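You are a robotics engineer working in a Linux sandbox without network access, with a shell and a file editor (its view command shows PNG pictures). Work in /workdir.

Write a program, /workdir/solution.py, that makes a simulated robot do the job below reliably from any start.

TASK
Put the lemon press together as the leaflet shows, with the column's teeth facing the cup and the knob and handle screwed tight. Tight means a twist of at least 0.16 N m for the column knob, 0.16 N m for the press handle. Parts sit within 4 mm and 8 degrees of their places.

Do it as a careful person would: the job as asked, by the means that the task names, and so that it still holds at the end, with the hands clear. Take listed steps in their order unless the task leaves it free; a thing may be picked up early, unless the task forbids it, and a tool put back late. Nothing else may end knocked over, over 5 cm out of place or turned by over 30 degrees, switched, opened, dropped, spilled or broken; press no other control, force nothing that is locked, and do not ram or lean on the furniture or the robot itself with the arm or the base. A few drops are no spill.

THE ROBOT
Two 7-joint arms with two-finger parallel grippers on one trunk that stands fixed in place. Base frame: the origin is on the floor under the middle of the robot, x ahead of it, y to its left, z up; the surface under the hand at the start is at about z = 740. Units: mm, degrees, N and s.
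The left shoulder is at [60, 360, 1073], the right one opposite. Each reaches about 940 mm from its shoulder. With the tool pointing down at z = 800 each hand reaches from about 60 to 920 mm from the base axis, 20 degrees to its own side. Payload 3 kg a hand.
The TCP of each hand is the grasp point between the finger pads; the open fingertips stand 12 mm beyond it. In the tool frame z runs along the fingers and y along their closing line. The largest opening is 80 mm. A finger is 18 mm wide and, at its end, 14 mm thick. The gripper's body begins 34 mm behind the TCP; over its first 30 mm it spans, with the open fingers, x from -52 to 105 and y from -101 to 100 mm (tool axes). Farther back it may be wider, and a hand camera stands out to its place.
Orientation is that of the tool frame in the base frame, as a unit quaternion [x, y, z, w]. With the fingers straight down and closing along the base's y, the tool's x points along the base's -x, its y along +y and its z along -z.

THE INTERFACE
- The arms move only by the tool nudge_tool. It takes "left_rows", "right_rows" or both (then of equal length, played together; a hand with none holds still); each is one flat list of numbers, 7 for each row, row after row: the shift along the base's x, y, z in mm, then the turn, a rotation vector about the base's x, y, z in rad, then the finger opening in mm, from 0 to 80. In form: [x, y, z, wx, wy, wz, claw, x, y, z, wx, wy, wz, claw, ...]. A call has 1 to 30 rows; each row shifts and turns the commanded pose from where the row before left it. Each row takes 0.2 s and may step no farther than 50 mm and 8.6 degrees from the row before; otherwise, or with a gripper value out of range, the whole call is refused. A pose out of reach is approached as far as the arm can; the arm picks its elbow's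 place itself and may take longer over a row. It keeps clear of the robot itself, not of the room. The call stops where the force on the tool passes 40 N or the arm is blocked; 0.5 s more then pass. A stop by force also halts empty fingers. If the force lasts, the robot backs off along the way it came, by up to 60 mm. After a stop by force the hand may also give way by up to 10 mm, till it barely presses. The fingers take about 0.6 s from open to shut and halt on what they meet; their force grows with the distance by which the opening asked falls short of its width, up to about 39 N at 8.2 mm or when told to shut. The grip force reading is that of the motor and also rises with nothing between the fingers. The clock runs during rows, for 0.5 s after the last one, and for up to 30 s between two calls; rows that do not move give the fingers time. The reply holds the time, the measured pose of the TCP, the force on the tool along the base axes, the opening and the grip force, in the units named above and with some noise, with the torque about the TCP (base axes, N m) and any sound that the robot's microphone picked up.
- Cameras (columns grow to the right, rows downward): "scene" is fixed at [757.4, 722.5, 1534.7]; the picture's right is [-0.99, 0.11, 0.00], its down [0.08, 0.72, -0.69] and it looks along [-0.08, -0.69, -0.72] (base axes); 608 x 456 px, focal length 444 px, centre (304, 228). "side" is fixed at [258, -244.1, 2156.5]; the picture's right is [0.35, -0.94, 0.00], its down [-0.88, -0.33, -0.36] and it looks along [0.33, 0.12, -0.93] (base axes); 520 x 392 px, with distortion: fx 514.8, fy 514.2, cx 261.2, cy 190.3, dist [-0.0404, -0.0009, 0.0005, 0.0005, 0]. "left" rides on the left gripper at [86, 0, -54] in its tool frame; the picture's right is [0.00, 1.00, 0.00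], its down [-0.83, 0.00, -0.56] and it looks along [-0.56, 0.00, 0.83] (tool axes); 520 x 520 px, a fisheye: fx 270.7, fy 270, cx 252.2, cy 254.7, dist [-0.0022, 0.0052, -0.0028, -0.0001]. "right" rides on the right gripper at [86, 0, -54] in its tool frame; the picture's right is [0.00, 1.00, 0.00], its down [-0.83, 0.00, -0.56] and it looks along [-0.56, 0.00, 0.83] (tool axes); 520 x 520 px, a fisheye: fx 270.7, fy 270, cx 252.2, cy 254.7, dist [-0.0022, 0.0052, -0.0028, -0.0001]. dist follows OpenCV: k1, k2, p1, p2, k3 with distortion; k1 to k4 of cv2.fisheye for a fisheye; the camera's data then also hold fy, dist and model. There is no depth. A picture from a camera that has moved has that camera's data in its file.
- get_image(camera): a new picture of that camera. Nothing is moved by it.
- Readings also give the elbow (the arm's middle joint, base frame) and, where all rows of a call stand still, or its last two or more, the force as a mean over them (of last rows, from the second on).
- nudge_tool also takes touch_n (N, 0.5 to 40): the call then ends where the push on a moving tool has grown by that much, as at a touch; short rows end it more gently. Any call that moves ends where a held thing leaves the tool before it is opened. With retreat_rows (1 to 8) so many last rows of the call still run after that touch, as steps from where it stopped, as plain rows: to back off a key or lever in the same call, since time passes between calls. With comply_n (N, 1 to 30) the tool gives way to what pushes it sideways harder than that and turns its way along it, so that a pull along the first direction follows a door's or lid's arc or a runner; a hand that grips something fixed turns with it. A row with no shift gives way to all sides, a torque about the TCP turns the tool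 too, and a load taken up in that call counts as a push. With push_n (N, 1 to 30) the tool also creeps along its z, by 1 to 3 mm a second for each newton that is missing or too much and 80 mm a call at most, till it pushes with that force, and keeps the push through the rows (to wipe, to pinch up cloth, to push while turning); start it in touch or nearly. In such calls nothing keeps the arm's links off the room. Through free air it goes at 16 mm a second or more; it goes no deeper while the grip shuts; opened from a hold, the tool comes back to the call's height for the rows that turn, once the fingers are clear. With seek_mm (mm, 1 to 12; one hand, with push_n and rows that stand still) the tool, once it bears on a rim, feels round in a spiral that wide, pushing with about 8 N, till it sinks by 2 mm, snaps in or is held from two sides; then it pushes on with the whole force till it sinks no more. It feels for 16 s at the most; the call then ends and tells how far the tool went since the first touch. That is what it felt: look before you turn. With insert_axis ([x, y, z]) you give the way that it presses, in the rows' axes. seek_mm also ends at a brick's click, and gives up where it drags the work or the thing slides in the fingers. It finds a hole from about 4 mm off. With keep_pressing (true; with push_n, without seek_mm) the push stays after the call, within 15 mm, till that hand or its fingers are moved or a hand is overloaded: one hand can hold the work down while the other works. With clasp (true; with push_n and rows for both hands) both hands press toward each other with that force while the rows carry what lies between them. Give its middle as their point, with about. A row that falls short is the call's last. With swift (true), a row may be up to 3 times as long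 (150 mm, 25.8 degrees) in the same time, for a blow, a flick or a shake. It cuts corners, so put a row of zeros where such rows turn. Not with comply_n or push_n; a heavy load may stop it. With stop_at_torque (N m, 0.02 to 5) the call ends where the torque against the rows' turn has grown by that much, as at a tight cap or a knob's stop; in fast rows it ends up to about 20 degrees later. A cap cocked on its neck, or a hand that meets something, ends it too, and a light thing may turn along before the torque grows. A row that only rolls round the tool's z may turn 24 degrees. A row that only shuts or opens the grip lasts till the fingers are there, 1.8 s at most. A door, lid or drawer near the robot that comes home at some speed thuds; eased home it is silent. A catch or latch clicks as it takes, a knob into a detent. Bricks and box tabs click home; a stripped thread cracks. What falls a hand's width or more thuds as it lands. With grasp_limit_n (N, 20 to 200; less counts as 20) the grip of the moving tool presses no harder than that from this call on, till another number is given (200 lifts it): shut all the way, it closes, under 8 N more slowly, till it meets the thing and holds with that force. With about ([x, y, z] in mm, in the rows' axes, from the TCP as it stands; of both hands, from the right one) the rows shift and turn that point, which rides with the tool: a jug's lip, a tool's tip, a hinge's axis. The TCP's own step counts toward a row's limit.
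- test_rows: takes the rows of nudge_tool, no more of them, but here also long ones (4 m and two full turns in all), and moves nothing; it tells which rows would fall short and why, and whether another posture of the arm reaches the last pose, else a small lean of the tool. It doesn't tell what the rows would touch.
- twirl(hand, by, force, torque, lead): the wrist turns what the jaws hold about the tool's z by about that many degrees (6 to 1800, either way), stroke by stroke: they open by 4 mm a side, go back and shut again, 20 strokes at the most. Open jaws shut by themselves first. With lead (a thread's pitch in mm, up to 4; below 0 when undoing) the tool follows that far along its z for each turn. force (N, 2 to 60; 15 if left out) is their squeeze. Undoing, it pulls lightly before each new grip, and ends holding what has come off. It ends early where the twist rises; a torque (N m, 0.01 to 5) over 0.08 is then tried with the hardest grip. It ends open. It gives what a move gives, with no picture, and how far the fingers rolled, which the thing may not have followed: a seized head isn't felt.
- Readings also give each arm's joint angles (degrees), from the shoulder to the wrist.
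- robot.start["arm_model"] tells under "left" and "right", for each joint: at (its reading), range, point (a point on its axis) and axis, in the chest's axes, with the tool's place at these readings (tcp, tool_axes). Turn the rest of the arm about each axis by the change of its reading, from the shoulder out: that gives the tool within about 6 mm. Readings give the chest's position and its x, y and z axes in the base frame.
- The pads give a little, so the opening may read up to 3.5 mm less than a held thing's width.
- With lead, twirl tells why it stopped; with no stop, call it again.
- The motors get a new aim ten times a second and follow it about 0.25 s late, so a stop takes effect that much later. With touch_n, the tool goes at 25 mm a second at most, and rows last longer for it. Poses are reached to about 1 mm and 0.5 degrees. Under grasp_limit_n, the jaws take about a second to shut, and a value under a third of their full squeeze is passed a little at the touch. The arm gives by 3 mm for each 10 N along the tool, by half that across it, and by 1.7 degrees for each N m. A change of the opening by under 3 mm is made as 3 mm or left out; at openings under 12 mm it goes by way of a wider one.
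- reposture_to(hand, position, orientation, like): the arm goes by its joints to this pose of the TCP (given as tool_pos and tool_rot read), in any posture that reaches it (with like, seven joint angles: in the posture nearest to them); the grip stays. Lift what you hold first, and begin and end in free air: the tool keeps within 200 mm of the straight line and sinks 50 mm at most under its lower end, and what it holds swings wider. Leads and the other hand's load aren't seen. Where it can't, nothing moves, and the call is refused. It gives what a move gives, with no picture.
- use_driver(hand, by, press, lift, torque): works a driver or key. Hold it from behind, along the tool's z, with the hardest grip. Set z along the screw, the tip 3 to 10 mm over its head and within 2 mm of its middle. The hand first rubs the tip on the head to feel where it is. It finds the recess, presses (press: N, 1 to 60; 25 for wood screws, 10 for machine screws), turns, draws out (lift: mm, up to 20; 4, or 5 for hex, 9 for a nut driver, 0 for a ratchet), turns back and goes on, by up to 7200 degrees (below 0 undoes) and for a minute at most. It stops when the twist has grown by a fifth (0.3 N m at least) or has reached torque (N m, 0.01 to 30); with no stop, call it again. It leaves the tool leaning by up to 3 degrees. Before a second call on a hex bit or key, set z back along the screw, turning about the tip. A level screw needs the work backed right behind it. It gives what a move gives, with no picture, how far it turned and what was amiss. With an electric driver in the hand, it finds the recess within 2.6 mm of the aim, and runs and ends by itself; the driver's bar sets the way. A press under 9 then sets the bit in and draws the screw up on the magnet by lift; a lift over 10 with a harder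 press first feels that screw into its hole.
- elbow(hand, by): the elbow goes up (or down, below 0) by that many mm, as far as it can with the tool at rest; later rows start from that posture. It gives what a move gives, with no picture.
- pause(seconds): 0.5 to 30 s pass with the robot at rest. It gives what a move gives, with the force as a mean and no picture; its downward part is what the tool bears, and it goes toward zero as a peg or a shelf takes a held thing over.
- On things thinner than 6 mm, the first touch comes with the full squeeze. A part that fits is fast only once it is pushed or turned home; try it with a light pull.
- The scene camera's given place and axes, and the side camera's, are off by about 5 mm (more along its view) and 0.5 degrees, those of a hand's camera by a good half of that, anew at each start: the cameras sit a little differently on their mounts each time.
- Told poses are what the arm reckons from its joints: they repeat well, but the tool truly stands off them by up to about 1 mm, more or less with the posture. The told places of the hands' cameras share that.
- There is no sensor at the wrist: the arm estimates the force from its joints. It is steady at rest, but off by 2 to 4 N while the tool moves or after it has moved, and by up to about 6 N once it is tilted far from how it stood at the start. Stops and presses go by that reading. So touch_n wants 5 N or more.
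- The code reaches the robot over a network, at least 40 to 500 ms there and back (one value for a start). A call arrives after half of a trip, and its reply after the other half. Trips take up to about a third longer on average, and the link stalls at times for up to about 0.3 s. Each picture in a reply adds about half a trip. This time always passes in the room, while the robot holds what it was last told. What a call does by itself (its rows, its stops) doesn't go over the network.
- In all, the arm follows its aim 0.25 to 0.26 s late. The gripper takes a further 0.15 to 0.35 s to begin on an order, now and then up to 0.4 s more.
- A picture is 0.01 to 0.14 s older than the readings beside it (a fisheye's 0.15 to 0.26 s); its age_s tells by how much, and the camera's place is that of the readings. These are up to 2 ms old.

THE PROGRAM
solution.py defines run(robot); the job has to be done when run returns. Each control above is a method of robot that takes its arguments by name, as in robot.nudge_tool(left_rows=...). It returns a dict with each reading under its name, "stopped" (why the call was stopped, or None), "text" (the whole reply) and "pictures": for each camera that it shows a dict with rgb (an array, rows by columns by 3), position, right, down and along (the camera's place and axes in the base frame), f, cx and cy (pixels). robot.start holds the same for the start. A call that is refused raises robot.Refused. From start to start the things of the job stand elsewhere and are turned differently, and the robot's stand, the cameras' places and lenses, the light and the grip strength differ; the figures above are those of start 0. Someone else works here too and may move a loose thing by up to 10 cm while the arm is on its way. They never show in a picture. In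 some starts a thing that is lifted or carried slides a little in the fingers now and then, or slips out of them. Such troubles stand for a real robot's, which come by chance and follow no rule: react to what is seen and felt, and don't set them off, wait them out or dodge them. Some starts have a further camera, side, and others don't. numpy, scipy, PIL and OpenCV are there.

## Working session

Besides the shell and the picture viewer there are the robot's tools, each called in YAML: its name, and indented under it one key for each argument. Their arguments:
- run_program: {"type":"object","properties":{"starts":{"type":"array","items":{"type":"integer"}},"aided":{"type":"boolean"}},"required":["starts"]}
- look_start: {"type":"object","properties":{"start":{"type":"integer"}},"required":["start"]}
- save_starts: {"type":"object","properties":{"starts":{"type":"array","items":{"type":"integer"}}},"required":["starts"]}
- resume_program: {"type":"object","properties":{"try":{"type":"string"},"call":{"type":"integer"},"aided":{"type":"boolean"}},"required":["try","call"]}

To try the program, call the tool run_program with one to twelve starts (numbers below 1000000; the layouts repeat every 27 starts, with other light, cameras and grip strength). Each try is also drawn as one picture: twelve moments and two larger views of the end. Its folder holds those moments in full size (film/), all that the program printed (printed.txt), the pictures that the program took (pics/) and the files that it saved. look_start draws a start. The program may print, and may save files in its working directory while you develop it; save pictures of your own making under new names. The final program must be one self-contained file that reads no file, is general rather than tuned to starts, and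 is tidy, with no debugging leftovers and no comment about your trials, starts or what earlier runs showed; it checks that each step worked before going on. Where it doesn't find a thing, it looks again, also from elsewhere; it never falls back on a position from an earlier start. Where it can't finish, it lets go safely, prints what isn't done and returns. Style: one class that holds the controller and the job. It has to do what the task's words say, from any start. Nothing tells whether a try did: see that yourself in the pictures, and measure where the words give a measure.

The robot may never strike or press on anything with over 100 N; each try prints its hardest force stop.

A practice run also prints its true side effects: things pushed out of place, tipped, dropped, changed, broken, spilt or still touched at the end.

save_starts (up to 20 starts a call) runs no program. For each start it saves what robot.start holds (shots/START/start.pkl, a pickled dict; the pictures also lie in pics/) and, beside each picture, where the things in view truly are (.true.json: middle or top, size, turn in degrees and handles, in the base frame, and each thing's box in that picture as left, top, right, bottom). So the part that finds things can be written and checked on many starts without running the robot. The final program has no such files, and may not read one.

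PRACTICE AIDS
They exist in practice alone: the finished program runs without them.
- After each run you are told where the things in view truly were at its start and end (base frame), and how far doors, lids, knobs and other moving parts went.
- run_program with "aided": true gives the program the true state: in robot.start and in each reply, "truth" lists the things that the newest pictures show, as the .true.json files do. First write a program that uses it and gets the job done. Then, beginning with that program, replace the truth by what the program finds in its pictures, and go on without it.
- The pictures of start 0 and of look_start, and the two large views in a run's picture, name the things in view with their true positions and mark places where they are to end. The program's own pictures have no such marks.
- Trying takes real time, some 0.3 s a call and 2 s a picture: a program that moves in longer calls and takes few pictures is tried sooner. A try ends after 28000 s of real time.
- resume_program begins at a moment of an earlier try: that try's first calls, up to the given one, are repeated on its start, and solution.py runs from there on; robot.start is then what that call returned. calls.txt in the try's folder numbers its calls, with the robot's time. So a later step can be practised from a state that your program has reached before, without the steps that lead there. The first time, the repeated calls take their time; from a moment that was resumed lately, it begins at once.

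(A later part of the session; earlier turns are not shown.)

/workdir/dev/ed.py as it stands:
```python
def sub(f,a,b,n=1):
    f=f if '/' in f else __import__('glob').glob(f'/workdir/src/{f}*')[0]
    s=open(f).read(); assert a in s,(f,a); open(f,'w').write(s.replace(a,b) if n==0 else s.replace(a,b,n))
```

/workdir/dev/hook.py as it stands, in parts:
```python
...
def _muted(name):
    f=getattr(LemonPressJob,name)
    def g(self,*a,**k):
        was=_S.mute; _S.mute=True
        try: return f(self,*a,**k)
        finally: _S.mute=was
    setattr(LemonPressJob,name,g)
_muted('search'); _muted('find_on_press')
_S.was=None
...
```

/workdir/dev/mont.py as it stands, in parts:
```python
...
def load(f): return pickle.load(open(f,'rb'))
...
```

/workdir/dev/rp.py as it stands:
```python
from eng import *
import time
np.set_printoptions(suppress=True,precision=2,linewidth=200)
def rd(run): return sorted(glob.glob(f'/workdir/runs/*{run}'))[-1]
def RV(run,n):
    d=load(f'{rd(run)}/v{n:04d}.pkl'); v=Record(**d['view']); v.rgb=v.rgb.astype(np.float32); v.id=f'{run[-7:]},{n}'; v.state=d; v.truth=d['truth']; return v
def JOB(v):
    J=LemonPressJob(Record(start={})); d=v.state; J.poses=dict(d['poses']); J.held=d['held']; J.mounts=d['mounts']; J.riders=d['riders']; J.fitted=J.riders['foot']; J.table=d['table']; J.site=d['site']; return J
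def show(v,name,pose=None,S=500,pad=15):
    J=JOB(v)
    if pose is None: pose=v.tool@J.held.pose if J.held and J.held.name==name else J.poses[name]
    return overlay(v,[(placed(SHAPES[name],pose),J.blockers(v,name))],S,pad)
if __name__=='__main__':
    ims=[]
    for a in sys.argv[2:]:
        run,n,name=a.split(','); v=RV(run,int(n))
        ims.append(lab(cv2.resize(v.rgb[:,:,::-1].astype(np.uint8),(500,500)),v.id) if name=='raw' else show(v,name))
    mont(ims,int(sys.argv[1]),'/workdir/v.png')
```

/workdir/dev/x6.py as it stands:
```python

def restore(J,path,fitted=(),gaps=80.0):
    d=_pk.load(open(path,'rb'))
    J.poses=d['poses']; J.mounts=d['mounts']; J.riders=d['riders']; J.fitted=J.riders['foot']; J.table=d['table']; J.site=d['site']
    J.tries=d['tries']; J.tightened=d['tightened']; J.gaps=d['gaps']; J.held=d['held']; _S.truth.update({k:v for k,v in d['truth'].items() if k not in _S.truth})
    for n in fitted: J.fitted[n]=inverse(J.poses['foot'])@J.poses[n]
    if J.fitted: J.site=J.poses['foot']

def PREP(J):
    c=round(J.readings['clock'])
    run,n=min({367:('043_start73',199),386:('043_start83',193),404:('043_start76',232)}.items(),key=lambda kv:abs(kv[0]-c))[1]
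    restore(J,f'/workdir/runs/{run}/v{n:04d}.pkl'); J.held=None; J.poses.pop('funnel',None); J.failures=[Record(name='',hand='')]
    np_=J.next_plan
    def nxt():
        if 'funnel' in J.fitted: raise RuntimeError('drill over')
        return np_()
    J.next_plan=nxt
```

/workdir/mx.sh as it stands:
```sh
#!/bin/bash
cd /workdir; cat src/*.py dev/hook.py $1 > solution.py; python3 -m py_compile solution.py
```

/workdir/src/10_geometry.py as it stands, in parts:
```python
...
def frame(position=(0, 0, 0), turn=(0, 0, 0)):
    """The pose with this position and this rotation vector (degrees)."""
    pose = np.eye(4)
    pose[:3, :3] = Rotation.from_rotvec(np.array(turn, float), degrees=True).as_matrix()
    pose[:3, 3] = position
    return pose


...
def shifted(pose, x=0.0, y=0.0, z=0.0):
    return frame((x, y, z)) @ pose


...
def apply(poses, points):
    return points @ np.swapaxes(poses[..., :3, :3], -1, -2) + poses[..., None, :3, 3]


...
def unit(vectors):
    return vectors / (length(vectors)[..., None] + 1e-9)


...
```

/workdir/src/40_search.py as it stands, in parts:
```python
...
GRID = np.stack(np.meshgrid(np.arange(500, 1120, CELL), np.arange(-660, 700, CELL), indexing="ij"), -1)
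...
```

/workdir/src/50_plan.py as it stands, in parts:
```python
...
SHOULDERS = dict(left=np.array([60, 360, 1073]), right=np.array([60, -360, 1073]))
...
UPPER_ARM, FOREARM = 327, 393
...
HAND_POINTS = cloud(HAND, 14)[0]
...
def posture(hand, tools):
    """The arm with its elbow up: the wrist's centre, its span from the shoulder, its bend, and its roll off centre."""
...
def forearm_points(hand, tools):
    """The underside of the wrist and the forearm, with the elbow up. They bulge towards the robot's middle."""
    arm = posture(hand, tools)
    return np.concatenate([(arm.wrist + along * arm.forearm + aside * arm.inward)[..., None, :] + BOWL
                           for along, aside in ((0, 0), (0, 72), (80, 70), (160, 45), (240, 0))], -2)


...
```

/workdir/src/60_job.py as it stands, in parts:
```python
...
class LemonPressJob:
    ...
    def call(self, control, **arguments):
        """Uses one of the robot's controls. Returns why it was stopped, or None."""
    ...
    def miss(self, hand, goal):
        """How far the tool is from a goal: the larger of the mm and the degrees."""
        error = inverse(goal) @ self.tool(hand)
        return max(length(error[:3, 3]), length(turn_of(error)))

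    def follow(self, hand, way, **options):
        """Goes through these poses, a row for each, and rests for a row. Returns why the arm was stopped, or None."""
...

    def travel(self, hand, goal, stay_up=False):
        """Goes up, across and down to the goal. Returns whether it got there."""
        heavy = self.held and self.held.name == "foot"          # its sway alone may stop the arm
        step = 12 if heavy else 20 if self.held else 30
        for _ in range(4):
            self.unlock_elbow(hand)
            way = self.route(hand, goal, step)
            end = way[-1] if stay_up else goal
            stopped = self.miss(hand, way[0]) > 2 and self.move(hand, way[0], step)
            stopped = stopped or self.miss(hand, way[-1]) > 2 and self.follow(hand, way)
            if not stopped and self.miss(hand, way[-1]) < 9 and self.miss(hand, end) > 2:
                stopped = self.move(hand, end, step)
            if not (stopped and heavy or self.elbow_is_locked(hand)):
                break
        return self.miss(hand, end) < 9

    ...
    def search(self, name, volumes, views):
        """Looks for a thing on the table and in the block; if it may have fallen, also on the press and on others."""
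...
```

View /workdir/runs/044_start73/film.png

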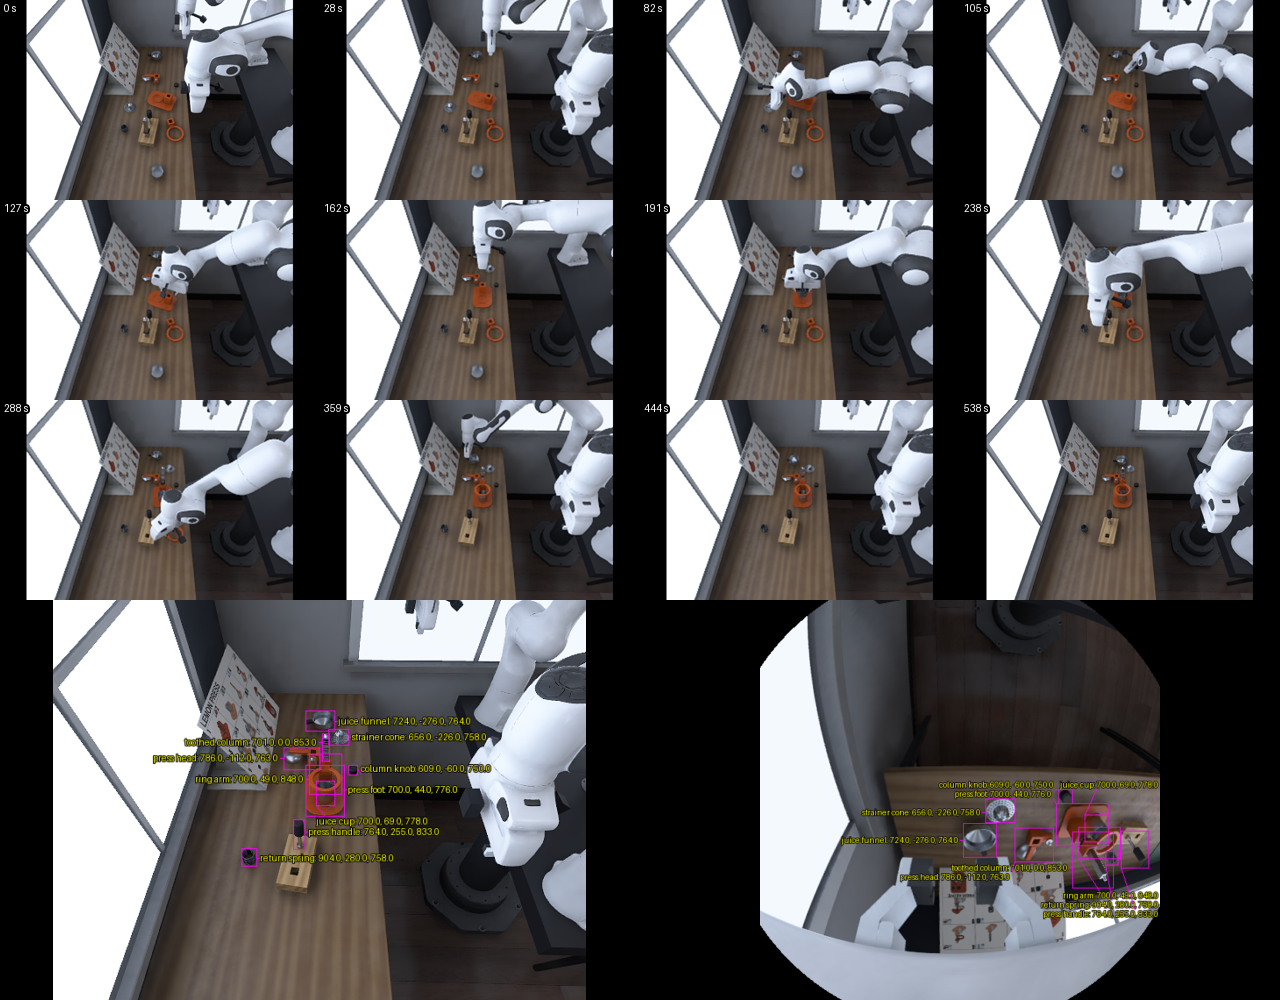

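```bash
cd /workdir/dev; export OMP_NUM_THREADS=1; cat > t48.py <<'E'
from t16 import *
import re
def toolof(x,y,z,yaw,t): return None
rows=[]
for d in sorted(glob.glob('/workdir/runs/04[0-4]_*')):
    run=os.path.basename(d); vs=sorted(glob.glob(d+'/v*.pkl')); 
    tab=load(vs[-1])['table']
    if tab.all(): continue
    P=GRID[tab]; ends=[P[abs(P[:,0]-x)<5][:,1].min() for x in (600,900)]
    L=open(d+'/log.txt').read()
    E=[(float(m.group(2)),int(m.group(1))) for m in re.finditer(r'^ *(\d+) .*\. nudge r .* E\[(-?\d+), ',L,re.M)]
    Y=[(float(m.group(2)),int(m.group(1))) for m in re.finditer(r'^ *(\d+) .*\. nudge r \([\d.]+,(-?[\d.]+),',L,re.M)]
    print(run,'table end',ends,'min elbow y',min(E),'min tcp y',min(Y),'blocked' if 'blocked' in L else '')
E
python3 t48.py; grep "blocked" ../runs/04[0-3]*/log.txt | cut -c1-250 | head -20; sed -n '249,252p' ../runs/044_start73/calls.txt
```

```text
040_start52 table end [np.float64(-592.0), np.float64(-592.0)] min elbow y (-368.0, 419) min tcp y (-407.7, 421) 
040_start53 table end [np.float64(-492.0), np.float64(-492.0)] min elbow y (-372.0, 746) min tcp y (-361.1, 257) 
040_start54 table end [np.float64(-596.0), np.float64(-596.0)] min elbow y (-402.0, 335) min tcp y (-414.8, 330) 
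040_start55 table end [np.float64(-492.0), np.float64(-492.0)] min elbow y (-359.0, 389) min tcp y (-360.8, 349) 
040_start56 table end [np.float64(-592.0), np.float64(-592.0)] min elbow y (-394.0, 288) min tcp y (-426.8, 288) 
040_start57 table end [np.float64(-492.0), np.float64(-492.0)] min elbow y (-368.0, 221) min tcp y (-405.5, 692) 
040_start58 table end [np.float64(-492.0), np.float64(-492.0)] min elbow y (-382.0, 254) min tcp y (-360.9, 271) 
040_start59 table end [np.float64(-592.0), np.float64(-592.0)] min elbow y (-363.0, 203) min tcp y (-398.8, 197) 
041_start60 table end [np.float64(-592.0), np.float64(-592.0)] min elbow y (-384.0, 170) min tcp y (-430.4, 170) 
041_start61 table end [np.float64(-592.0), np.float64(-592.0)] min elbow y (-360.0, 202) min tcp y (-360.9, 15) 
041_start62 table end [np.float64(-592.0), np.float64(-592.0)] min elbow y (-366.0, 385) min tcp y (-377.8, 385) 
041_start63 table end [np.float64(-596.0), np.float64(-596.0)] min elbow y (-369.0, 204) min tcp y (-360.6, 15) 
041_start64 table end [np.float64(-492.0), np.float64(-492.0)] min elbow y (-359.0, 15) min tcp y (-359.8, 15) 
041_start65 table end [np.float64(-540.0), np.float64(-540.0)] min elbow y (-360.0, 133) min tcp y (-361.1, 387) 
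041_start66 table end [np.float64(-592.0), np.float64(-592.0)] min elbow y (-361.0, 263) min tcp y (-375.5, 302) 
041_start67 table end [np.float64(-592.0), np.float64(-592.0)] min elbow y (-366.0, 285) min tcp y (-405.1, 285) 
041_start68 table end [np.float64(-492.0), np.float64(-496.0)] min elbow y (-365.0, 206) min tcp y (-364.6, 203) 
041_start69 table end [np.float64(-492.0), np.float64(-492.0)] min elbow y (-359.0, 15) min tcp y (-360.3, 15) 
041_start70 table end [np.float64(-592.0), np.float64(-592.0)] min elbow y (-386.0, 255) min tcp y (-452.0, 219) 
041_start71 table end [np.float64(-544.0), np.float64(-544.0)] min elbow y (-361.0, 15) min tcp y (-360.9, 15) 
042_start1 table end [np.float64(-492.0), np.float64(-492.0)] min elbow y (-402.0, 37) min tcp y (-448.3, 38) 
042_start13 table end [np.float64(-592.0), np.float64(-592.0)] min elbow y (-436.0, 114) min tcp y (-436.2, 30) 
042_start5 table end [np.float64(-592.0), np.float64(-592.0)] min elbow y (-386.0, 228) min tcp y (-428.4, 157) 
042_start9 table end [np.float64(-596.0), np.float64(-596.0)] min elbow y (-367.0, 77) min tcp y (-402.7, 77) 
043_start72 table end [np.float64(-492.0), np.float64(-492.0)] min elbow y (-366.0, 353) min tcp y (-360.7, 15) 
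043_start73 table end [np.float64(-492.0), np.float64(-492.0)] min elbow y (-367.0, 275) min tcp y (-406.2, 275) 
043_start75 table end [np.float64(-592.0), np.float64(-592.0)] min elbow y (-423.0, 153) min tcp y (-524.7, 148) 
043_start76 table end [np.float64(-492.0), np.float64(-492.0)] min elbow y (-369.0, 302) min tcp y (-405.8, 302) 
043_start77 table end [np.float64(-592.0), np.float64(-592.0)] min elbow y (-409.0, 160) min tcp y (-360.2, 15) 
043_start79 table end [np.float64(-592.0), np.float64(-592.0)] min elbow y (-360.0, 193) min tcp y (-407.4, 191) 
043_start80 table end [np.float64(-492.0), np.float64(-492.0)] min elbow y (-360.0, 223) min tcp y (-361.1, 223) 
043_start81 table end [np.float64(-592.0), np.float64(-592.0)] min elbow y (-383.0, 177) min tcp y (-414.5, 172) 
043_start82 table end [np.float64(-492.0), np.float64(-492.0)] min elbow y (-367.0, 337) min tcp y (-360.9, 178) 
043_start83 table end [np.float64(-592.0), np.float64(-592.0)] min elbow y (-389.0, 197) min tcp y (-428.6, 199) 
044_start73 table end [np.float64(-492.0), np.float64(-492.0)] min elbow y (-420.0, 67) min tcp y (-360.9, 13) blocked
249 461.4 s nudge_tool
250 465.4 s nudge_tool
251 467.1 s pause
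252 471.0 s test_rows
```

```bash
cd /workdir/dev; export OMP_NUM_THREADS=1; cat > t49.py <<'E'
from t16 import *
import pickle,re
st=pickle.load(open(sorted(glob.glob('/workdir/shots/*/start.pkl'))[0],'rb')); M=st['arm_model']['right']
J_=M['joints'] if isinstance(M,dict) and 'joints' in M else M
chest=np.array(st['chest position'])
def fk(q):
    T=np.eye(4); pts=[]
    for j,a in zip(J_,q):
        p=np.array(j['point'],float); pts.append(apply(T,p[None])[0]+chest)
        T=T@frame(p)@frame(turn=np.array(j['axis'])*(a-j['at']))@frame(-p)
    tool=np.eye(4); tool[:3,:3]=np.array(M['tool_axes']).T; tool[:3,3]=M['tcp']
    return np.array(pts),shifted(T@tool,*chest)
if __name__=='__main__':
  for run in ('044_start73','042_start1'):
    for l in open(rd(run)+'/log.txt'):
        if 'STOP' in l and ' r ' in l and 'asked' not in l and 'left the' not in l:
            q=eval(re.search(r'Q(\[.*?\])',l).group(1))+[float(re.search(r'q7=(\S+)',l).group(1))]
            P,t=fk(q); a=posture('right',t); F=forearm_points('right',t); H=apply(t,HAND_POINTS)
            print(l[:50],'tcp',t[:3,3].round(),'wrist',P[5].round(),'flange',P[6].round(),'elbow',P[3].round(),'| model wrist',a.wrist.round(),'min y forearm',F[F[:,1].argmin()].round(),'hand',H[H[:,1].argmin()].round())
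E
python3 t49.py
```

```text
Traceback (most recent call last):
  File "/workdir/dev/t49.py", line 18, in <module>
    P,t=fk(q); a=posture('right',t); F=forearm_points('right',t); H=apply(t,HAND_POINTS)
        ~~^^^
  File "/workdir/dev/t49.py", line 9, in fk
    p=np.array(j['point'],float); pts.append(apply(T,p[None])[0]+chest)
               ~^^^^^^^^^
TypeError: string indices must be integers, not 'str'
```

View /workdir/runs/044_start73/film/09_359s.png

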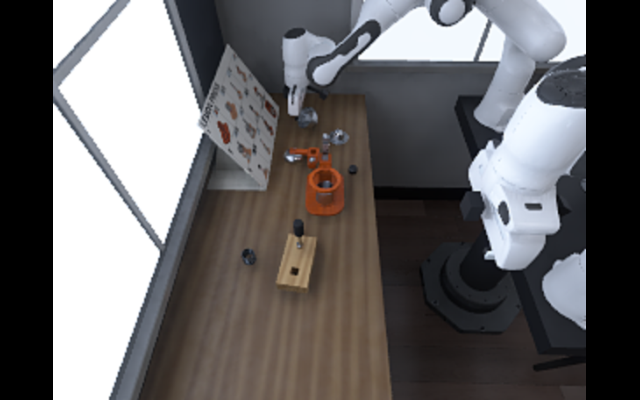

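```bash
cd /workdir/dev; export OMP_NUM_THREADS=1; python3 -c "
import pickle,glob
st=pickle.load(open(sorted(glob.glob('/workdir/shots/*/start.pkl'))[0],'rb')); print(st['arm_model']['right'])" | cut -c1-900; sed -i "s/^J_=.*/J_=[v for v in M.values() if isinstance(v,dict) and 'axis' in v] or M.get('joints'); J_=list(J_.values()) if isinstance(J_,dict) else J_/" t49.py; python3 t49.py
```

```text
{'at': [7.13, 5.93, 4.78, 113.2, -0.56, 60.88, 12.17], 'range': [[-164.0, 164.0], [-99.0, 99.0], [-164.0, 164.0], [6.0, 174.0], [-164.0, 164.0], [-33.0, 179.0], [-209.0, 119.0]], 'point': [[60.0, -360.0, 0.0], [60.0, -360.0, 0.0], [92.4, -355.9, 314.3], [172.7, -339.0, 305.8], [540.1, -260.7, 191.1], [540.1, -260.7, 191.1], [626.1, -242.1, 84.1]], 'axis': [[0.0, 0.0, 1.0], [-0.1241, 0.9923, 0.0], [0.1025, 0.0128, 0.9947], [-0.2059, 0.9785, 0.0086], [0.8541, 0.184, -0.4865], [-0.2106, 0.9776, 0.0], [0.0001, 0.0001, -1.0]], 'slides': [False, False, False, False, False, False, False], 'tcp': [626.1, -242.1, -15.9], 'tool_axes': [[-1.0, 0.0003, -0.0001], [0.0003, 1.0, 0.0001], [0.0001, 0.0001, -1.0]]}Traceback (most recent call last):
  File "/workdir/dev/t49.py", line 18, in <module>
    P,t=fk(q); a=posture('right',t); F=forearm_points('right',t); H=apply(t,HAND_POINTS)
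        ~~^^^
  File "/workdir/dev/t49.py", line 8, in fk
    for j,a in zip(J_,q):
               ~~~^^^^^^
TypeError: 'NoneType' object is not iterable
```

```bash
cd /workdir/dev; export OMP_NUM_THREADS=1; sed -i "s/^J_=.*/J_=[dict(at=a,point=p,axis=x) for a,p,x in zip(M['at'],M['point'],M['axis'])]/" t49.py; python3 t49.py | cut -c1-330
```

```text
  40  465.4     . nudge r (720.5,-305.9,841.9 y61. tcp [ 726. -314.  851.] wrist [ 575. -353. 1013.] flange [ 693. -330.  943.] elbow [ 301. -410. 1288.] | model wrist [ 574. -344. 1014.] min y forearm [ 389. -404. 1184.] hand [ 725. -422. 1013.]
  43  472.9     . nudge r (713.0,-302.6,845.7 y60. tcp [ 724. -307.  862.] wrist [ 567. -345. 1017.] flange [ 688. -329.  952.] elbow [ 295. -413. 1293.] | model wrist [ 566. -345. 1017.] min y forearm [ 383. -405. 1188.] hand [ 697. -426. 1043.]
  46  480.0     . nudge r (707.2,-302.5,845.8 y58. tcp [ 714. -302.  853.] wrist [ 556. -335. 1010.] flange [ 677. -328.  942.] elbow [ 295. -412. 1294.] | model wrist [ 556. -345. 1007.] min y forearm [ 379. -405. 1184.] hand [ 684. -429. 1028.]
  49  487.1     . nudge r (701.9,-292.0,839.9 y56. tcp [ 704. -292.  844.] wrist [ 545. -327. 1000.] flange [ 666. -320.  933.] elbow [ 297. -417. 1291.] | model wrist [ 544. -339.  996.] min y forearm [ 375. -401. 1179.] hand [ 671. -425. 1014.]
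  53  495.1     . nudge r (698.4,-293.0,843.9 y55. tcp [ 706. -301.  851.] wrist [ 546. -327. 1008.] flange [ 667. -330.  939.] elbow [ 293. -416. 1295.] | model wrist [ 544. -347. 1000.] min y forearm [ 373. -406. 1182.] hand [ 668. -436. 1019.]
  56  502.1     . nudge r (695.6,-294.9,844.5 y54. tcp [ 698. -297.  846.] wrist [ 541. -319. 1006.] flange [ 658. -328.  933.] elbow [ 293. -414. 1295.] | model wrist [ 535. -346.  994.] min y forearm [ 370. -405. 1180.] hand [ 659. -435. 1011.]
  59  509.6     . nudge r (690.9,-275.2,845.0 y54. tcp [ 693. -277.  846.] wrist [ 534. -304. 1004.] flange [ 652. -310.  931.] elbow [ 295. -419. 1293.] | model wrist [ 529. -332.  990.] min y forearm [ 367. -396. 1179.] hand [ 653. -421. 1006.]
  62  516.6     . nudge r (688.3,-266.8,844.6 y53. tcp [ 694. -269.  851.] wrist [ 534. -297. 1006.] flange [ 653. -303.  935.] elbow [ 294. -417. 1293.] | model wrist [ 528. -326.  991.] min y forearm [ 366. -391. 1180.] hand [ 651. -415. 1008.]
  65  525.6 . nudge r (687.9,-251.5,804.2 y54.1 t3 tcp [ 695. -258.  813.] wrist [ 535. -286.  969.] flange [ 654. -292.  898.] elbow [ 316. -419. 1267.] | model wrist [ 529. -314.  954.] min y forearm [ 379. -382. 1152.] hand [ 653. -403.  971.]
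  38   97.6   . nudge r (658.6,-448.3,921.1 y43.3  tcp [ 665. -452.  931.] wrist [ 573. -441. 1136.] flange [ 663. -450. 1031.] elbow [ 240. -402. 1342.] | model wrist [ 573. -434. 1136.] min y forearm [ 556. -489. 1134.] hand [ 709. -547. 1019.]
```

```bash
cd /workdir/dev; export OMP_NUM_THREADS=1; cat > t50.py <<'E'
from t49 import *
R=[]
for d in sorted(glob.glob('/workdir/runs/04[0-4]_*')):
    for l in open(d+'/log.txt'):
        if '. nudge r ' in l and 'Q[' in l:
            q=eval(re.search(r'Q(\[.*?\])',l).group(1))+[float(re.search(r'q7=(\S+)',l).group(1))]
            if R and abs(np.array(q[:6])-R[-1][-1]).max()<2: continue
            P,t=fk(q); a=posture('right',t); e=a.wrist+FOREARM*a.forearm
            side=np.cross(unit((a.wrist-SHOULDERS['right'])*[1,1,0]),[0,0,1])   # to the right
            R.append((P[3][1],e[1],np.degrees(np.arcsin(-t[:3,2]@side)),float(a.bend),t[1,3],d[-11:]+l[:5],np.array(q[:6])))
A=np.array([r[:5] for r in R]); dev=A[:,0]-A[:,1]
print(len(A))
for lo in range(-50,50,10):
    m=(A[:,2]>=lo)&(A[:,2]<lo+10)
    if m.any(): print('top leans right',lo,m.sum(),'dev pct',np.percentile(dev[m],[0,5,50,95,100]).round())
for lo in range(-10,90,15):
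    m=(A[:,3]>=lo)&(A[:,3]<lo+15)
    if m.any(): print('bend',lo,m.sum(),'dev pct',np.percentile(dev[m],[0,5,50,95,100]).round())
for i in np.argsort(A[:,0])[:60:2]: print(R[i][5],A[i].round(),R[i][6])
E
python3 t50.py
```

```text
5331
top leans right -40 1 dev pct [-15. -15. -15. -15. -15.]
top leans right -30 40 dev pct [-20. -17. -11.   0.   2.]
top leans right -20 147 dev pct [-57. -32. -18.   6.  21.]
top leans right -10 2360 dev pct [-88. -47. -13.  19.  56.]
top leans right 0 2510 dev pct [-80. -49. -14.  11.  49.]
top leans right 10 238 dev pct [-127.  -81.  -18.   11.   20.]
top leans right 20 21 dev pct [-68. -64. -10.  -7.  -6.]
top leans right 30 14 dev pct [-46. -44. -35. -23. -23.]
bend 5 16 dev pct [-83. -75. -46.   0.   1.]
bend 20 109 dev pct [-78. -59. -11.  16.  21.]
bend 35 454 dev pct [-126.  -61.  -15.   14.   44.]
bend 50 777 dev pct [-127.  -54.  -15.   18.   50.]
bend 65 3355 dev pct [-96. -48. -14.  16.  56.]
bend 80 600 dev pct [-80. -41. -11.   8.  29.]
042_start13 114  [-437. -361.   -0.   45. -365.] [-35  26  34 124 -25  36]
043_start75 151  [-420. -409.  -10.   27. -512.] [-12  45  -1  98 -30  17]
043_start75 144  [-420. -408.  -11.   28. -515.] [-12  44  -1  98 -30  18]
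044_start73  59  [-419. -346.   18.   15. -277.] [-25  35  34 123  26   2]
043_start75 141  [-418. -407.  -11.   29. -517.] [-12  41  -1  99 -29  19]
044_start73  53  [-416. -354.   16.   18. -301.] [-23  34  29 121  18   5]
044_start73  43  [-413. -353.   12.   23. -307.] [-21  34  25 117   0  10]
044_start73  40  [-410. -353.    9.   25. -314.] [-19  35  22 115  -8  13]
043_start77 174  [-407. -281.   11.   50.  -83.] [-26  41  54 109 -32  42]
/042_start1  37  [-403. -387.   -2.   56. -453.] [-17  21   9 114  -7  44]
043_start77 171  [-396. -276.   11.   55.  -81.] [-21  47  51  97 -32  47]
/042_start1  36  [-395. -372.    0.   50. -395.] [-13  27  10 114  -7  38]
040_start54 339  [-395. -387.    6.   27. -414.] [-11  29   6 124  12  15]
040_start54 333  [-394. -387.    6.   28. -413.] [-11  28   6 125  12  16]
042_start13 113  [-393. -324.   -0.   41. -245.] [-28  20  39 134 -24  32]
040_start54 341  [-392. -388.    6.   31. -423.] [-11  24   5 125  11  19]
040_start56 286  [-391. -401.   12.   57. -416.] [-6 46 -1 92 18 46]
042_start13  33  [-389. -372.    1.   61. -386.] [-8 44  7 87 -5 49]
040_start56 292  [-388. -401.   12.   62. -421.] [-5 40 -3 94 18 51]
043_start75 330  [-387. -391.    1.   38. -432.] [ -6  33  -1 119   3  26]
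/042_start5 228  [-386. -384.    1.   56. -420.] [-6 39  1 96  0 44]
043_start75 326  [-385. -392.   -0.   36. -434.] [ -5  37  -2 118   2  24]
043_start75 325  [-384. -390.    0.   40. -433.] [ -5  32  -2 119   3  28]
043_start83 194  [-383. -398.   12.   54. -414.] [-4 39 -3 99 21 43]
041_start70 258  [-382. -387.    2.   40. -422.] [-4 51 -1 88  5 28]
043_start75 172  [-382. -386.    7.   65. -398.] [-5 36  0 99  9 53]
041_start70 260  [-381. -386.    2.   43. -422.] [-4 46 -1 89  5 31]
041_start60 170  [-381. -399.    9.   61. -423.] [-3 39 -5 99 16 50]
041_start60 167  [-381. -397.    9.   63. -422.] [ -3  36  -5 100  15  52]
043_start75 322  [-380. -388.   -0.   42. -433.] [ -4  29  -3 120   2  30]
```

```bash
cd /workdir/dev; python3 - <<'E'
from ed import sub
sub('60','''    def travel(self, hand, goal, stay_up=False):''','''    def cross(self, hand, way):
        """Follows a long way. The right elbow drifts out as the tool turns, so it is put up again near the wall."""
        stretch = 8 if hand == "right" else len(way)
        for first in range(0, max(len(way) - 1, 1), stretch):
            if self.readings[hand + "_elbow"][1] < GRID[self.table][:, 1].min() + 135:
                self.call("elbow", hand=hand, by=60)
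            stopped = self.follow(hand, way[first:first + stretch + 1])
            if stopped:
                return stopped
        return None

    def travel(self, hand, goal, stay_up=False):''')
sub('60','self.miss(hand, way[-1]) > 2 and self.follow(hand, way)','self.miss(hand, way[-1]) > 2 and self.cross(hand, way)')
sub('/workdir/dev/hook.py',"_muted('search');","_muted('search'); _muted('by_its_tab');")
E
cd ..; ./mx.sh dev/x6.py
```

```text
(no output)
```

resume_program:
  try: "043_start73"
  call: 210
  aided: true

```text
start 73: the program ran to its end; ended at 636 s after 152 calls; force stops 0; side effects: none; picture: runs/045_start73/film.png
truly, at the start (base frame, mm): press foot middle [706.0, 72.0, 776.0], turned 68.0 degrees; juice cup middle [717.0, 510.0, 766.0], turned 21.0 degrees; toothed column middle [775.0, 330.0, 847.0], turned -8.0 degrees; ring arm middle [635.0, 280.0, 753.0], turned -160.0 degrees; juice funnel middle [763.0, -333.0, 764.0], turned 7.0 degrees; strainer cone middle [894.0, 125.0, 758.0], turned 31.0 degrees; return spring middle [904.0, 280.0, 758.0], turned -49.0 degrees; press head middle [786.0, -112.0, 763.0], turned 86.0 degrees; column knob middle [609.0, -60.0, 750.0], turned 116.0 degrees; press handle middle [764.0, 255.0, 833.0], turned -98.0 degrees; drying block middle [770.0, 295.0, 764.0], turned -98.0 degrees
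truly, at the end (base frame, mm): press foot middle [700.0, 44.0, 776.0], turned -179.0 degrees; juice cup middle [700.0, 69.0, 778.0], turned -23.0 degrees; toothed column middle [701.0, 0.0, 853.0], turned -179.0 degrees; ring arm middle [700.0, 49.0, 848.0], turned -179.0 degrees; juice funnel middle [689.0, 70.0, 836.0], turned -179.0 degrees; strainer cone middle [656.0, -226.0, 758.0], turned -1.0 degrees; return spring middle [904.0, 280.0, 758.0], turned -49.0 degrees; press head middle [786.0, -112.0, 763.0], turned 86.0 degrees; column knob middle [609.0, -60.0, 750.0], turned 116.0 degrees; press handle middle [764.0, 255.0, 833.0], turned -98.0 degrees
Looking again: the funnel stands otherwise than was thought.
Stopped: drill over. Not fitted: strainer, spring, head, knob, handle.
calls 152 wall 304s aside:funnel | !!@37 | aside:funnel
```

```bash
cd /workdir; grep -v " fit \|locate\|find_" runs/045_start73/log.txt | sed 's/F\[.*T\[[^]]*\]//' | cut -c1-200 | sed -n '8,90p'
```

```text
   8  377.9   > park left
   9  379.2     . nudge l (659.9,90.5,1040.0 y-0.1 t0.0) g80.1/0  E[295, 1339] Q[16, 20, 9, 95, -3, 64] q7=26.3   
  10  381.7     . repos l (420.0,400.3,1089.8 y-0.2 t0.1) g80.1/0  E[349, 1381] Q[-5, -34, 0, 148, 0, 65] q7=-6.3 {'position': [420.0, 400.0, 1090.0], 'like': [-5.7, -34.1, -0.6, 148.5, -0.4, 65.7, -6
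  10  381.7   < park = None 
  11  382.7   . elbow r (420.0,-340.3,1089.7 y-0.2 t0.3) g36.0/0  E[-369, 1379] Q[4, -34, -1, 148, 0, 65] q7=3.9 {'by': 60}  
  12  384.8   . nudge r (560.2,-250.1,1040.4 y0.1 t0.0) g80.1/0  E[-345, 1394] Q[7, -4, 4, 128, 0, 55] q7=11.9   
  14  386.9   . nudge r (639.4,-360.0,1039.5 y0.2 t0.3) g19.6/0  E[-359, 1376] Q[1, 7, -1, 114, 0, 58] q7=-0.2   
  16  388.1   . elbow r (639.5,-359.6,1039.8 y0.2 t0.3) g19.6/0  E[-359, 1376] Q[1, 7, -1, 114, 0, 58] q7=-0.1 {'by': 60}  
  17  390.3   . nudge r (770.6,-260.0,1039.9 y0.1 t0.1) g49.6/0  E[-329, 1294] Q[7, 32, 1, 76, 0, 71] q7=8.3   
  19  393.1   . nudge r (659.9,-59.6,1040.2 y0.0 t0.2) g79.6/0  E[-280, 1331] Q[21, 23, 6, 91, -2, 65] q7=28.2   
  21  403.7   . nudge r (617.2,108.9,933.9 y-37.9 t0.1) g79.6/0  E[-193, 1261] Q[37, 40, 3, 79, -2, 60] q7=79.4   
  23  406.4   . nudge r (613.2,21.7,935.2 y13.1 t0.3) g79.6/0  E[-250, 1305] Q[24, 29, 11, 97, -6, 52] q7=25.6   
  24  408.0   . nudge r (611.4,-11.0,935.7 y32.6 t0.3) g79.6/0  E[-269, 1317] Q[19, 27, 14, 102, -7, 51] q7=4.6   
  26  410.7   . nudge r (701.1,-48.4,934.5 y88.2 t0.3) g79.6/0  E[-287, 1270] Q[9, 39, 20, 84, -15, 59] q7=-54.2   
  27  411.9   . nudge r (723.1,-58.2,934.7 y102.1 t0.2) g79.6/0  E[-292, 1254] Q[7, 42, 22, 79, -17, 61] q7=-68.7   
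  28  411.9   > park right
  29  413.6     . nudge r (722.4,-58.1,1030.5 y102.0 t0.2) g79.6/0  E[-292, 1277] Q[8, 37, 23, 73, -15, 72] q7=-70.1   
  30  416.6     . repos r (419.7,-340.6,1089.6 y0.1 t0.2) g79.6/0  E[-369, 1379] Q[4, -34, 0, 148, 0, 65] q7=3.3 {'position': [420.0, -340.0, 1090.0], 'like': [4.4, -34.6, -1.2, 149.0, -0.6, 65.6, 3.9
  30  416.6   < park = None 
  30  416.6   search funnel [arr arr] [v2 v4 v6 v8 v13 v15 v18 v20] = None (743.1,-298.3,752.2 y-18.3 t48.6) ERR(-1.2,-0.1,42.4 y12) truetilt 48 z699.0 cpu158
  30  416.6   > take_stock [v28 v25 v22 v20]
  30  416.6   < take_stock = None cup column arm
  30  416.6 < survey = None  cpu167
  30  416.6   hindrances funnel = [] 
  30  416.6   feasible [] = None 
  31  416.6   feasible [<funnel right cost 12.1 goal(730.0,-350.0,740.0 y45.0 t0.0) hold(-26.2,26.2,42.0 y45.0 t36.0)> <funnel right cost 12.2 goal(730.0,-350.0,740.0 y45.0 t0.0) hold(26.2,-26.2,42.0 
  31  416.6 next_plan  = <funnel right cost 12.1 goal(730.0,-350.0,740.0 y45.0 t0.0) hold(-26.2,26.2,42.0 y45.0 t36.0)>  cpu4
  31  416.6 > carry_out <funnel right cost 12.1 goal(730.0,-350.0,740.0 y45.0 t0.0) hold(-26.2,26.2,42.0 y45.0 t36.0)>
  31  416.6   > grasp <funnel right cost 12.1 goal(730.0,-350.0,740.0 y45.0 t0.0) hold(-26.2,26.2,42.0 y45.0 t36.0)>
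  32  447.8     . elbow r (419.7,-340.6,1089.6 y0.1 t0.2) g79.6/0  E[-369, 1379] Q[4, -34, 0, 148, 0, 65] q7=3.3 {'by': 60}  
  33  450.4     . nudge r (596.2,-290.3,951.3 y15.5 t7.6) g32.6/0  E[-340, 1369] Q[6, 10, 1, 122, -6, 53] q7=-2.7   
  34  452.7     . nudge r (749.7,-246.9,837.6 y29.1 t14.1) g32.6/0  E[-305, 1223] Q[10, 48, 1, 79, -13, 62] q7=-10.0   
  35  452.7     > watch v35
  35  452.7     < watch = None 
  36  454.2     . nudge r (750.0,-248.1,830.3 y29.7 t14.3) g32.6/0  E[-304, 1218] Q[10, 48, 1, 79, -13, 62] q7=-10.5   
  37  454.2     !! the funnel stands otherwise than was thought
  37  454.2 > park right
  38  457.4   . nudge r (750.2,-247.6,1030.1 y29.7 t14.2) g32.6/0  E[-310, 1279] Q[10, 36, 2, 70, -12, 82] q7=-14.5   
  39  460.5   . repos r (420.0,-340.1,1089.9 y0.1 t0.3) g32.6/0  E[-369, 1379] Q[4, -34, -1, 149, 0, 65] q7=3.8 {'position': [420.0, -340.0, 1090.0], 'like': [4.4, -34.6, -1.2, 149.0, -0.6, 65.6, 3.9]
  39  460.5 < park = None 
  39  460.5 > survey 0
  39  460.5   > park right
  39  460.5   < park = None 
  40  462.8   . nudge l (560.0,290.5,1039.7 y0.3 t0.4) g80.1/0  E[349, 1395] Q[0, -5, 8, 129, 1, 55] q7=7.3   
  42  465.3   . nudge l (639.5,469.8,1040.1 y0.0 t0.1) g20.4/0  E[383, 1373] Q[-9, 8, 0, 112, 0, 59] q7=-10.8   
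  44  468.2   . nudge l (789.8,279.5,1039.7 y0.0 t0.2) g50.3/0  E[339, 1277] Q[3, 36, 4, 70, -2, 73] q7=7.7   
  46  470.9   . nudge l (660.1,90.1,1040.6 y0.0 t0.3) g80.1/0  E[295, 1339] Q[16, 20, 9, 95, -3, 64] q7=26.6   
  47  470.9   > park left
  48  472.2     . nudge l (660.2,90.4,1040.4 y0.0 t0.2) g80.1/0  E[295, 1339] Q[16, 20, 9, 95, -3, 64] q7=26.6   
  49  474.8     . repos l (419.4,400.3,1089.6 y-0.1 t0.2) g80.1/0  E[349, 1380] Q[-5, -34, 0, 148, 0, 65] q7=-6.0 {'position': [420.0, 400.0, 1090.0], 'like': [-5.7, -34.1, -0.6, 148.5, -0.4, 65.7, -6
  49  474.8   < park = None 
  50  475.8   . elbow r (420.0,-339.7,1090.1 y0.1 t0.3) g32.6/0  E[-369, 1379] Q[4, -34, -1, 148, 0, 65] q7=3.8 {'by': 60}  
  51  478.0   . nudge r (559.5,-249.9,1040.0 y-0.3 t0.1) g79.7/0  E[-344, 1393] Q[7, -4, 4, 128, 0, 55] q7=12.3   
  53  480.3   . nudge r (640.3,-360.7,1039.7 y0.2 t0.3) g20.1/0  E[-359, 1375] Q[1, 7, -1, 114, 0, 58] q7=-0.6   
  55  481.5   . elbow r (640.1,-360.8,1039.7 y0.3 t0.3) g20.1/0  E[-359, 1375] Q[1, 7, -1, 114, 0, 58] q7=-0.7 {'by': 60}  
  56  483.6   . nudge r (769.6,-259.6,1039.4 y-0.2 t0.2) g50.0/0  E[-328, 1295] Q[7, 32, 1, 77, 0, 70] q7=8.6   
  58  486.3   . nudge r (660.2,-60.1,1040.7 y0.1 t0.5) g80.1/0  E[-278, 1332] Q[21, 23, 6, 91, -3, 65] q7=28.4   
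  60  496.5   . nudge r (618.0,109.0,934.8 y-37.6 t0.1) g80.1/0  E[-192, 1260] Q[37, 40, 3, 79, -2, 60] q7=78.9   
  62  499.3   . nudge r (613.9,13.0,934.9 y18.2 t0.3) g80.1/0  E[-255, 1309] Q[23, 29, 12, 98, -7, 52] q7=20.2   
  63  500.5   . nudge r (613.8,-11.5,935.6 y32.2 t0.3) g80.1/0  E[-269, 1317] Q[19, 27, 14, 102, -8, 51] q7=4.9   
  65  503.2   . nudge r (693.1,-44.8,934.0 y82.9 t0.2) g80.1/0  E[-286, 1274] Q[10, 37, 20, 86, -14, 58] q7=-48.4   
  66  504.7   . nudge r (723.3,-57.5,934.0 y102.1 t0.2) g80.1/0  E[-290, 1253] Q[8, 42, 22, 79, -17, 61] q7=-68.7   
  67  504.7   > park right
  68  506.4     . nudge r (723.1,-57.7,1029.8 y102.1 t0.3) g80.1/0  E[-290, 1276] Q[8, 37, 23, 72, -15, 72] q7=-70.1   
  69  509.4     . repos r (419.8,-340.1,1090.0 y0.2 t0.0) g80.1/0  E[-369, 1379] Q[4, -34, 0, 148, 0, 65] q7=3.4 {'position': [420.0, -340.0, 1090.0], 'like': [4.4, -34.6, -1.2, 149.0, -0.6, 65.6, 3.9
  69  509.4   < park = None 
  69  509.4   > take_stock [v67 v64 v61 v59]
  69  509.4   < take_stock = None cup column arm
  69  509.4 < survey = None  cpu12
  69  509.4   hindrances funnel = [] 
  69  509.4   feasible [] = None 
  70  509.4   feasible [<funnel right cost 13.9 goal(730.0,-350.0,740.0 y-135.0 t0.0) hold(21.7,-29.9,42.0 y-144.0 t36.0)> <funnel right cost 14.0 goal(730.0,-350.0,740.0 y-135.0 t0.0) hold(-21.7,29.9
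  70  509.4 next_plan  = <funnel right cost 13.9 goal(730.0,-350.0,740.0 y-135.0 t0.0) hold(21.7,-29.9,42.0 y-144.0 t36.0)>  cpu4
  70  509.4 > carry_out <funnel right cost 13.9 goal(730.0,-350.0,740.0 y-135.0 t0.0) hold(21.7,-29.9,42.0 y-144.0 t36.0)>
  70  509.4   > grasp <funnel right cost 13.9 goal(730.0,-350.0,740.0 y-135.0 t0.0) hold(21.7,-29.9,42.0 y-144.0 t36.0)>
  71  518.5     . elbow r (420.0,-339.9,1090.2 y0.1 t0.1) g80.1/0  E[-369, 1380] Q[4, -34, 0, 148, 0, 65] q7=3.5 {'by': 60}  
  72  520.9     . nudge r (511.0,-332.7,1028.7 y50.7 t4.2) g32.5/0  E[-375, 1399] Q[14, -13, -11, 139, 1, 54] q7=-49.0   
  73  521.9     . elbow r (510.9,-332.7,1028.7 y50.7 t4.2) g32.5/0  E[-375, 1399] Q[14, -13, -11, 139, 1, 54] q7=-48.9 {'by': 60}  
  74  524.4     . nudge r (602.4,-325.2,966.5 y101.5 t8.8) g32.5/0  E[-342, 1369] Q[15, 10, -13, 120, 7, 57] q7=-104.0   
  75  526.8     . nudge r (693.5,-318.4,904.8 y151.8 t13.2) g32.5/0  E[-322, 1293] Q[11, 32, -8, 95, 0, 65] q7=-147.7   
  76  529.3     . nudge r (784.9,-310.7,846.8 y-157.4 t17.5) g32.5/0  E[-314, 1203] Q[9, 51, -2, 72, -15, 64] q7=-187.4   
  77  530.4     . nudge r (783.3,-312.4,847.1 y-157.5 t17.4) g32.5/0  E[-315, 1208] Q[9, 50, -2, 73, -15, 62] q7=-187.0   
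  78  530.4     > watch v78
```

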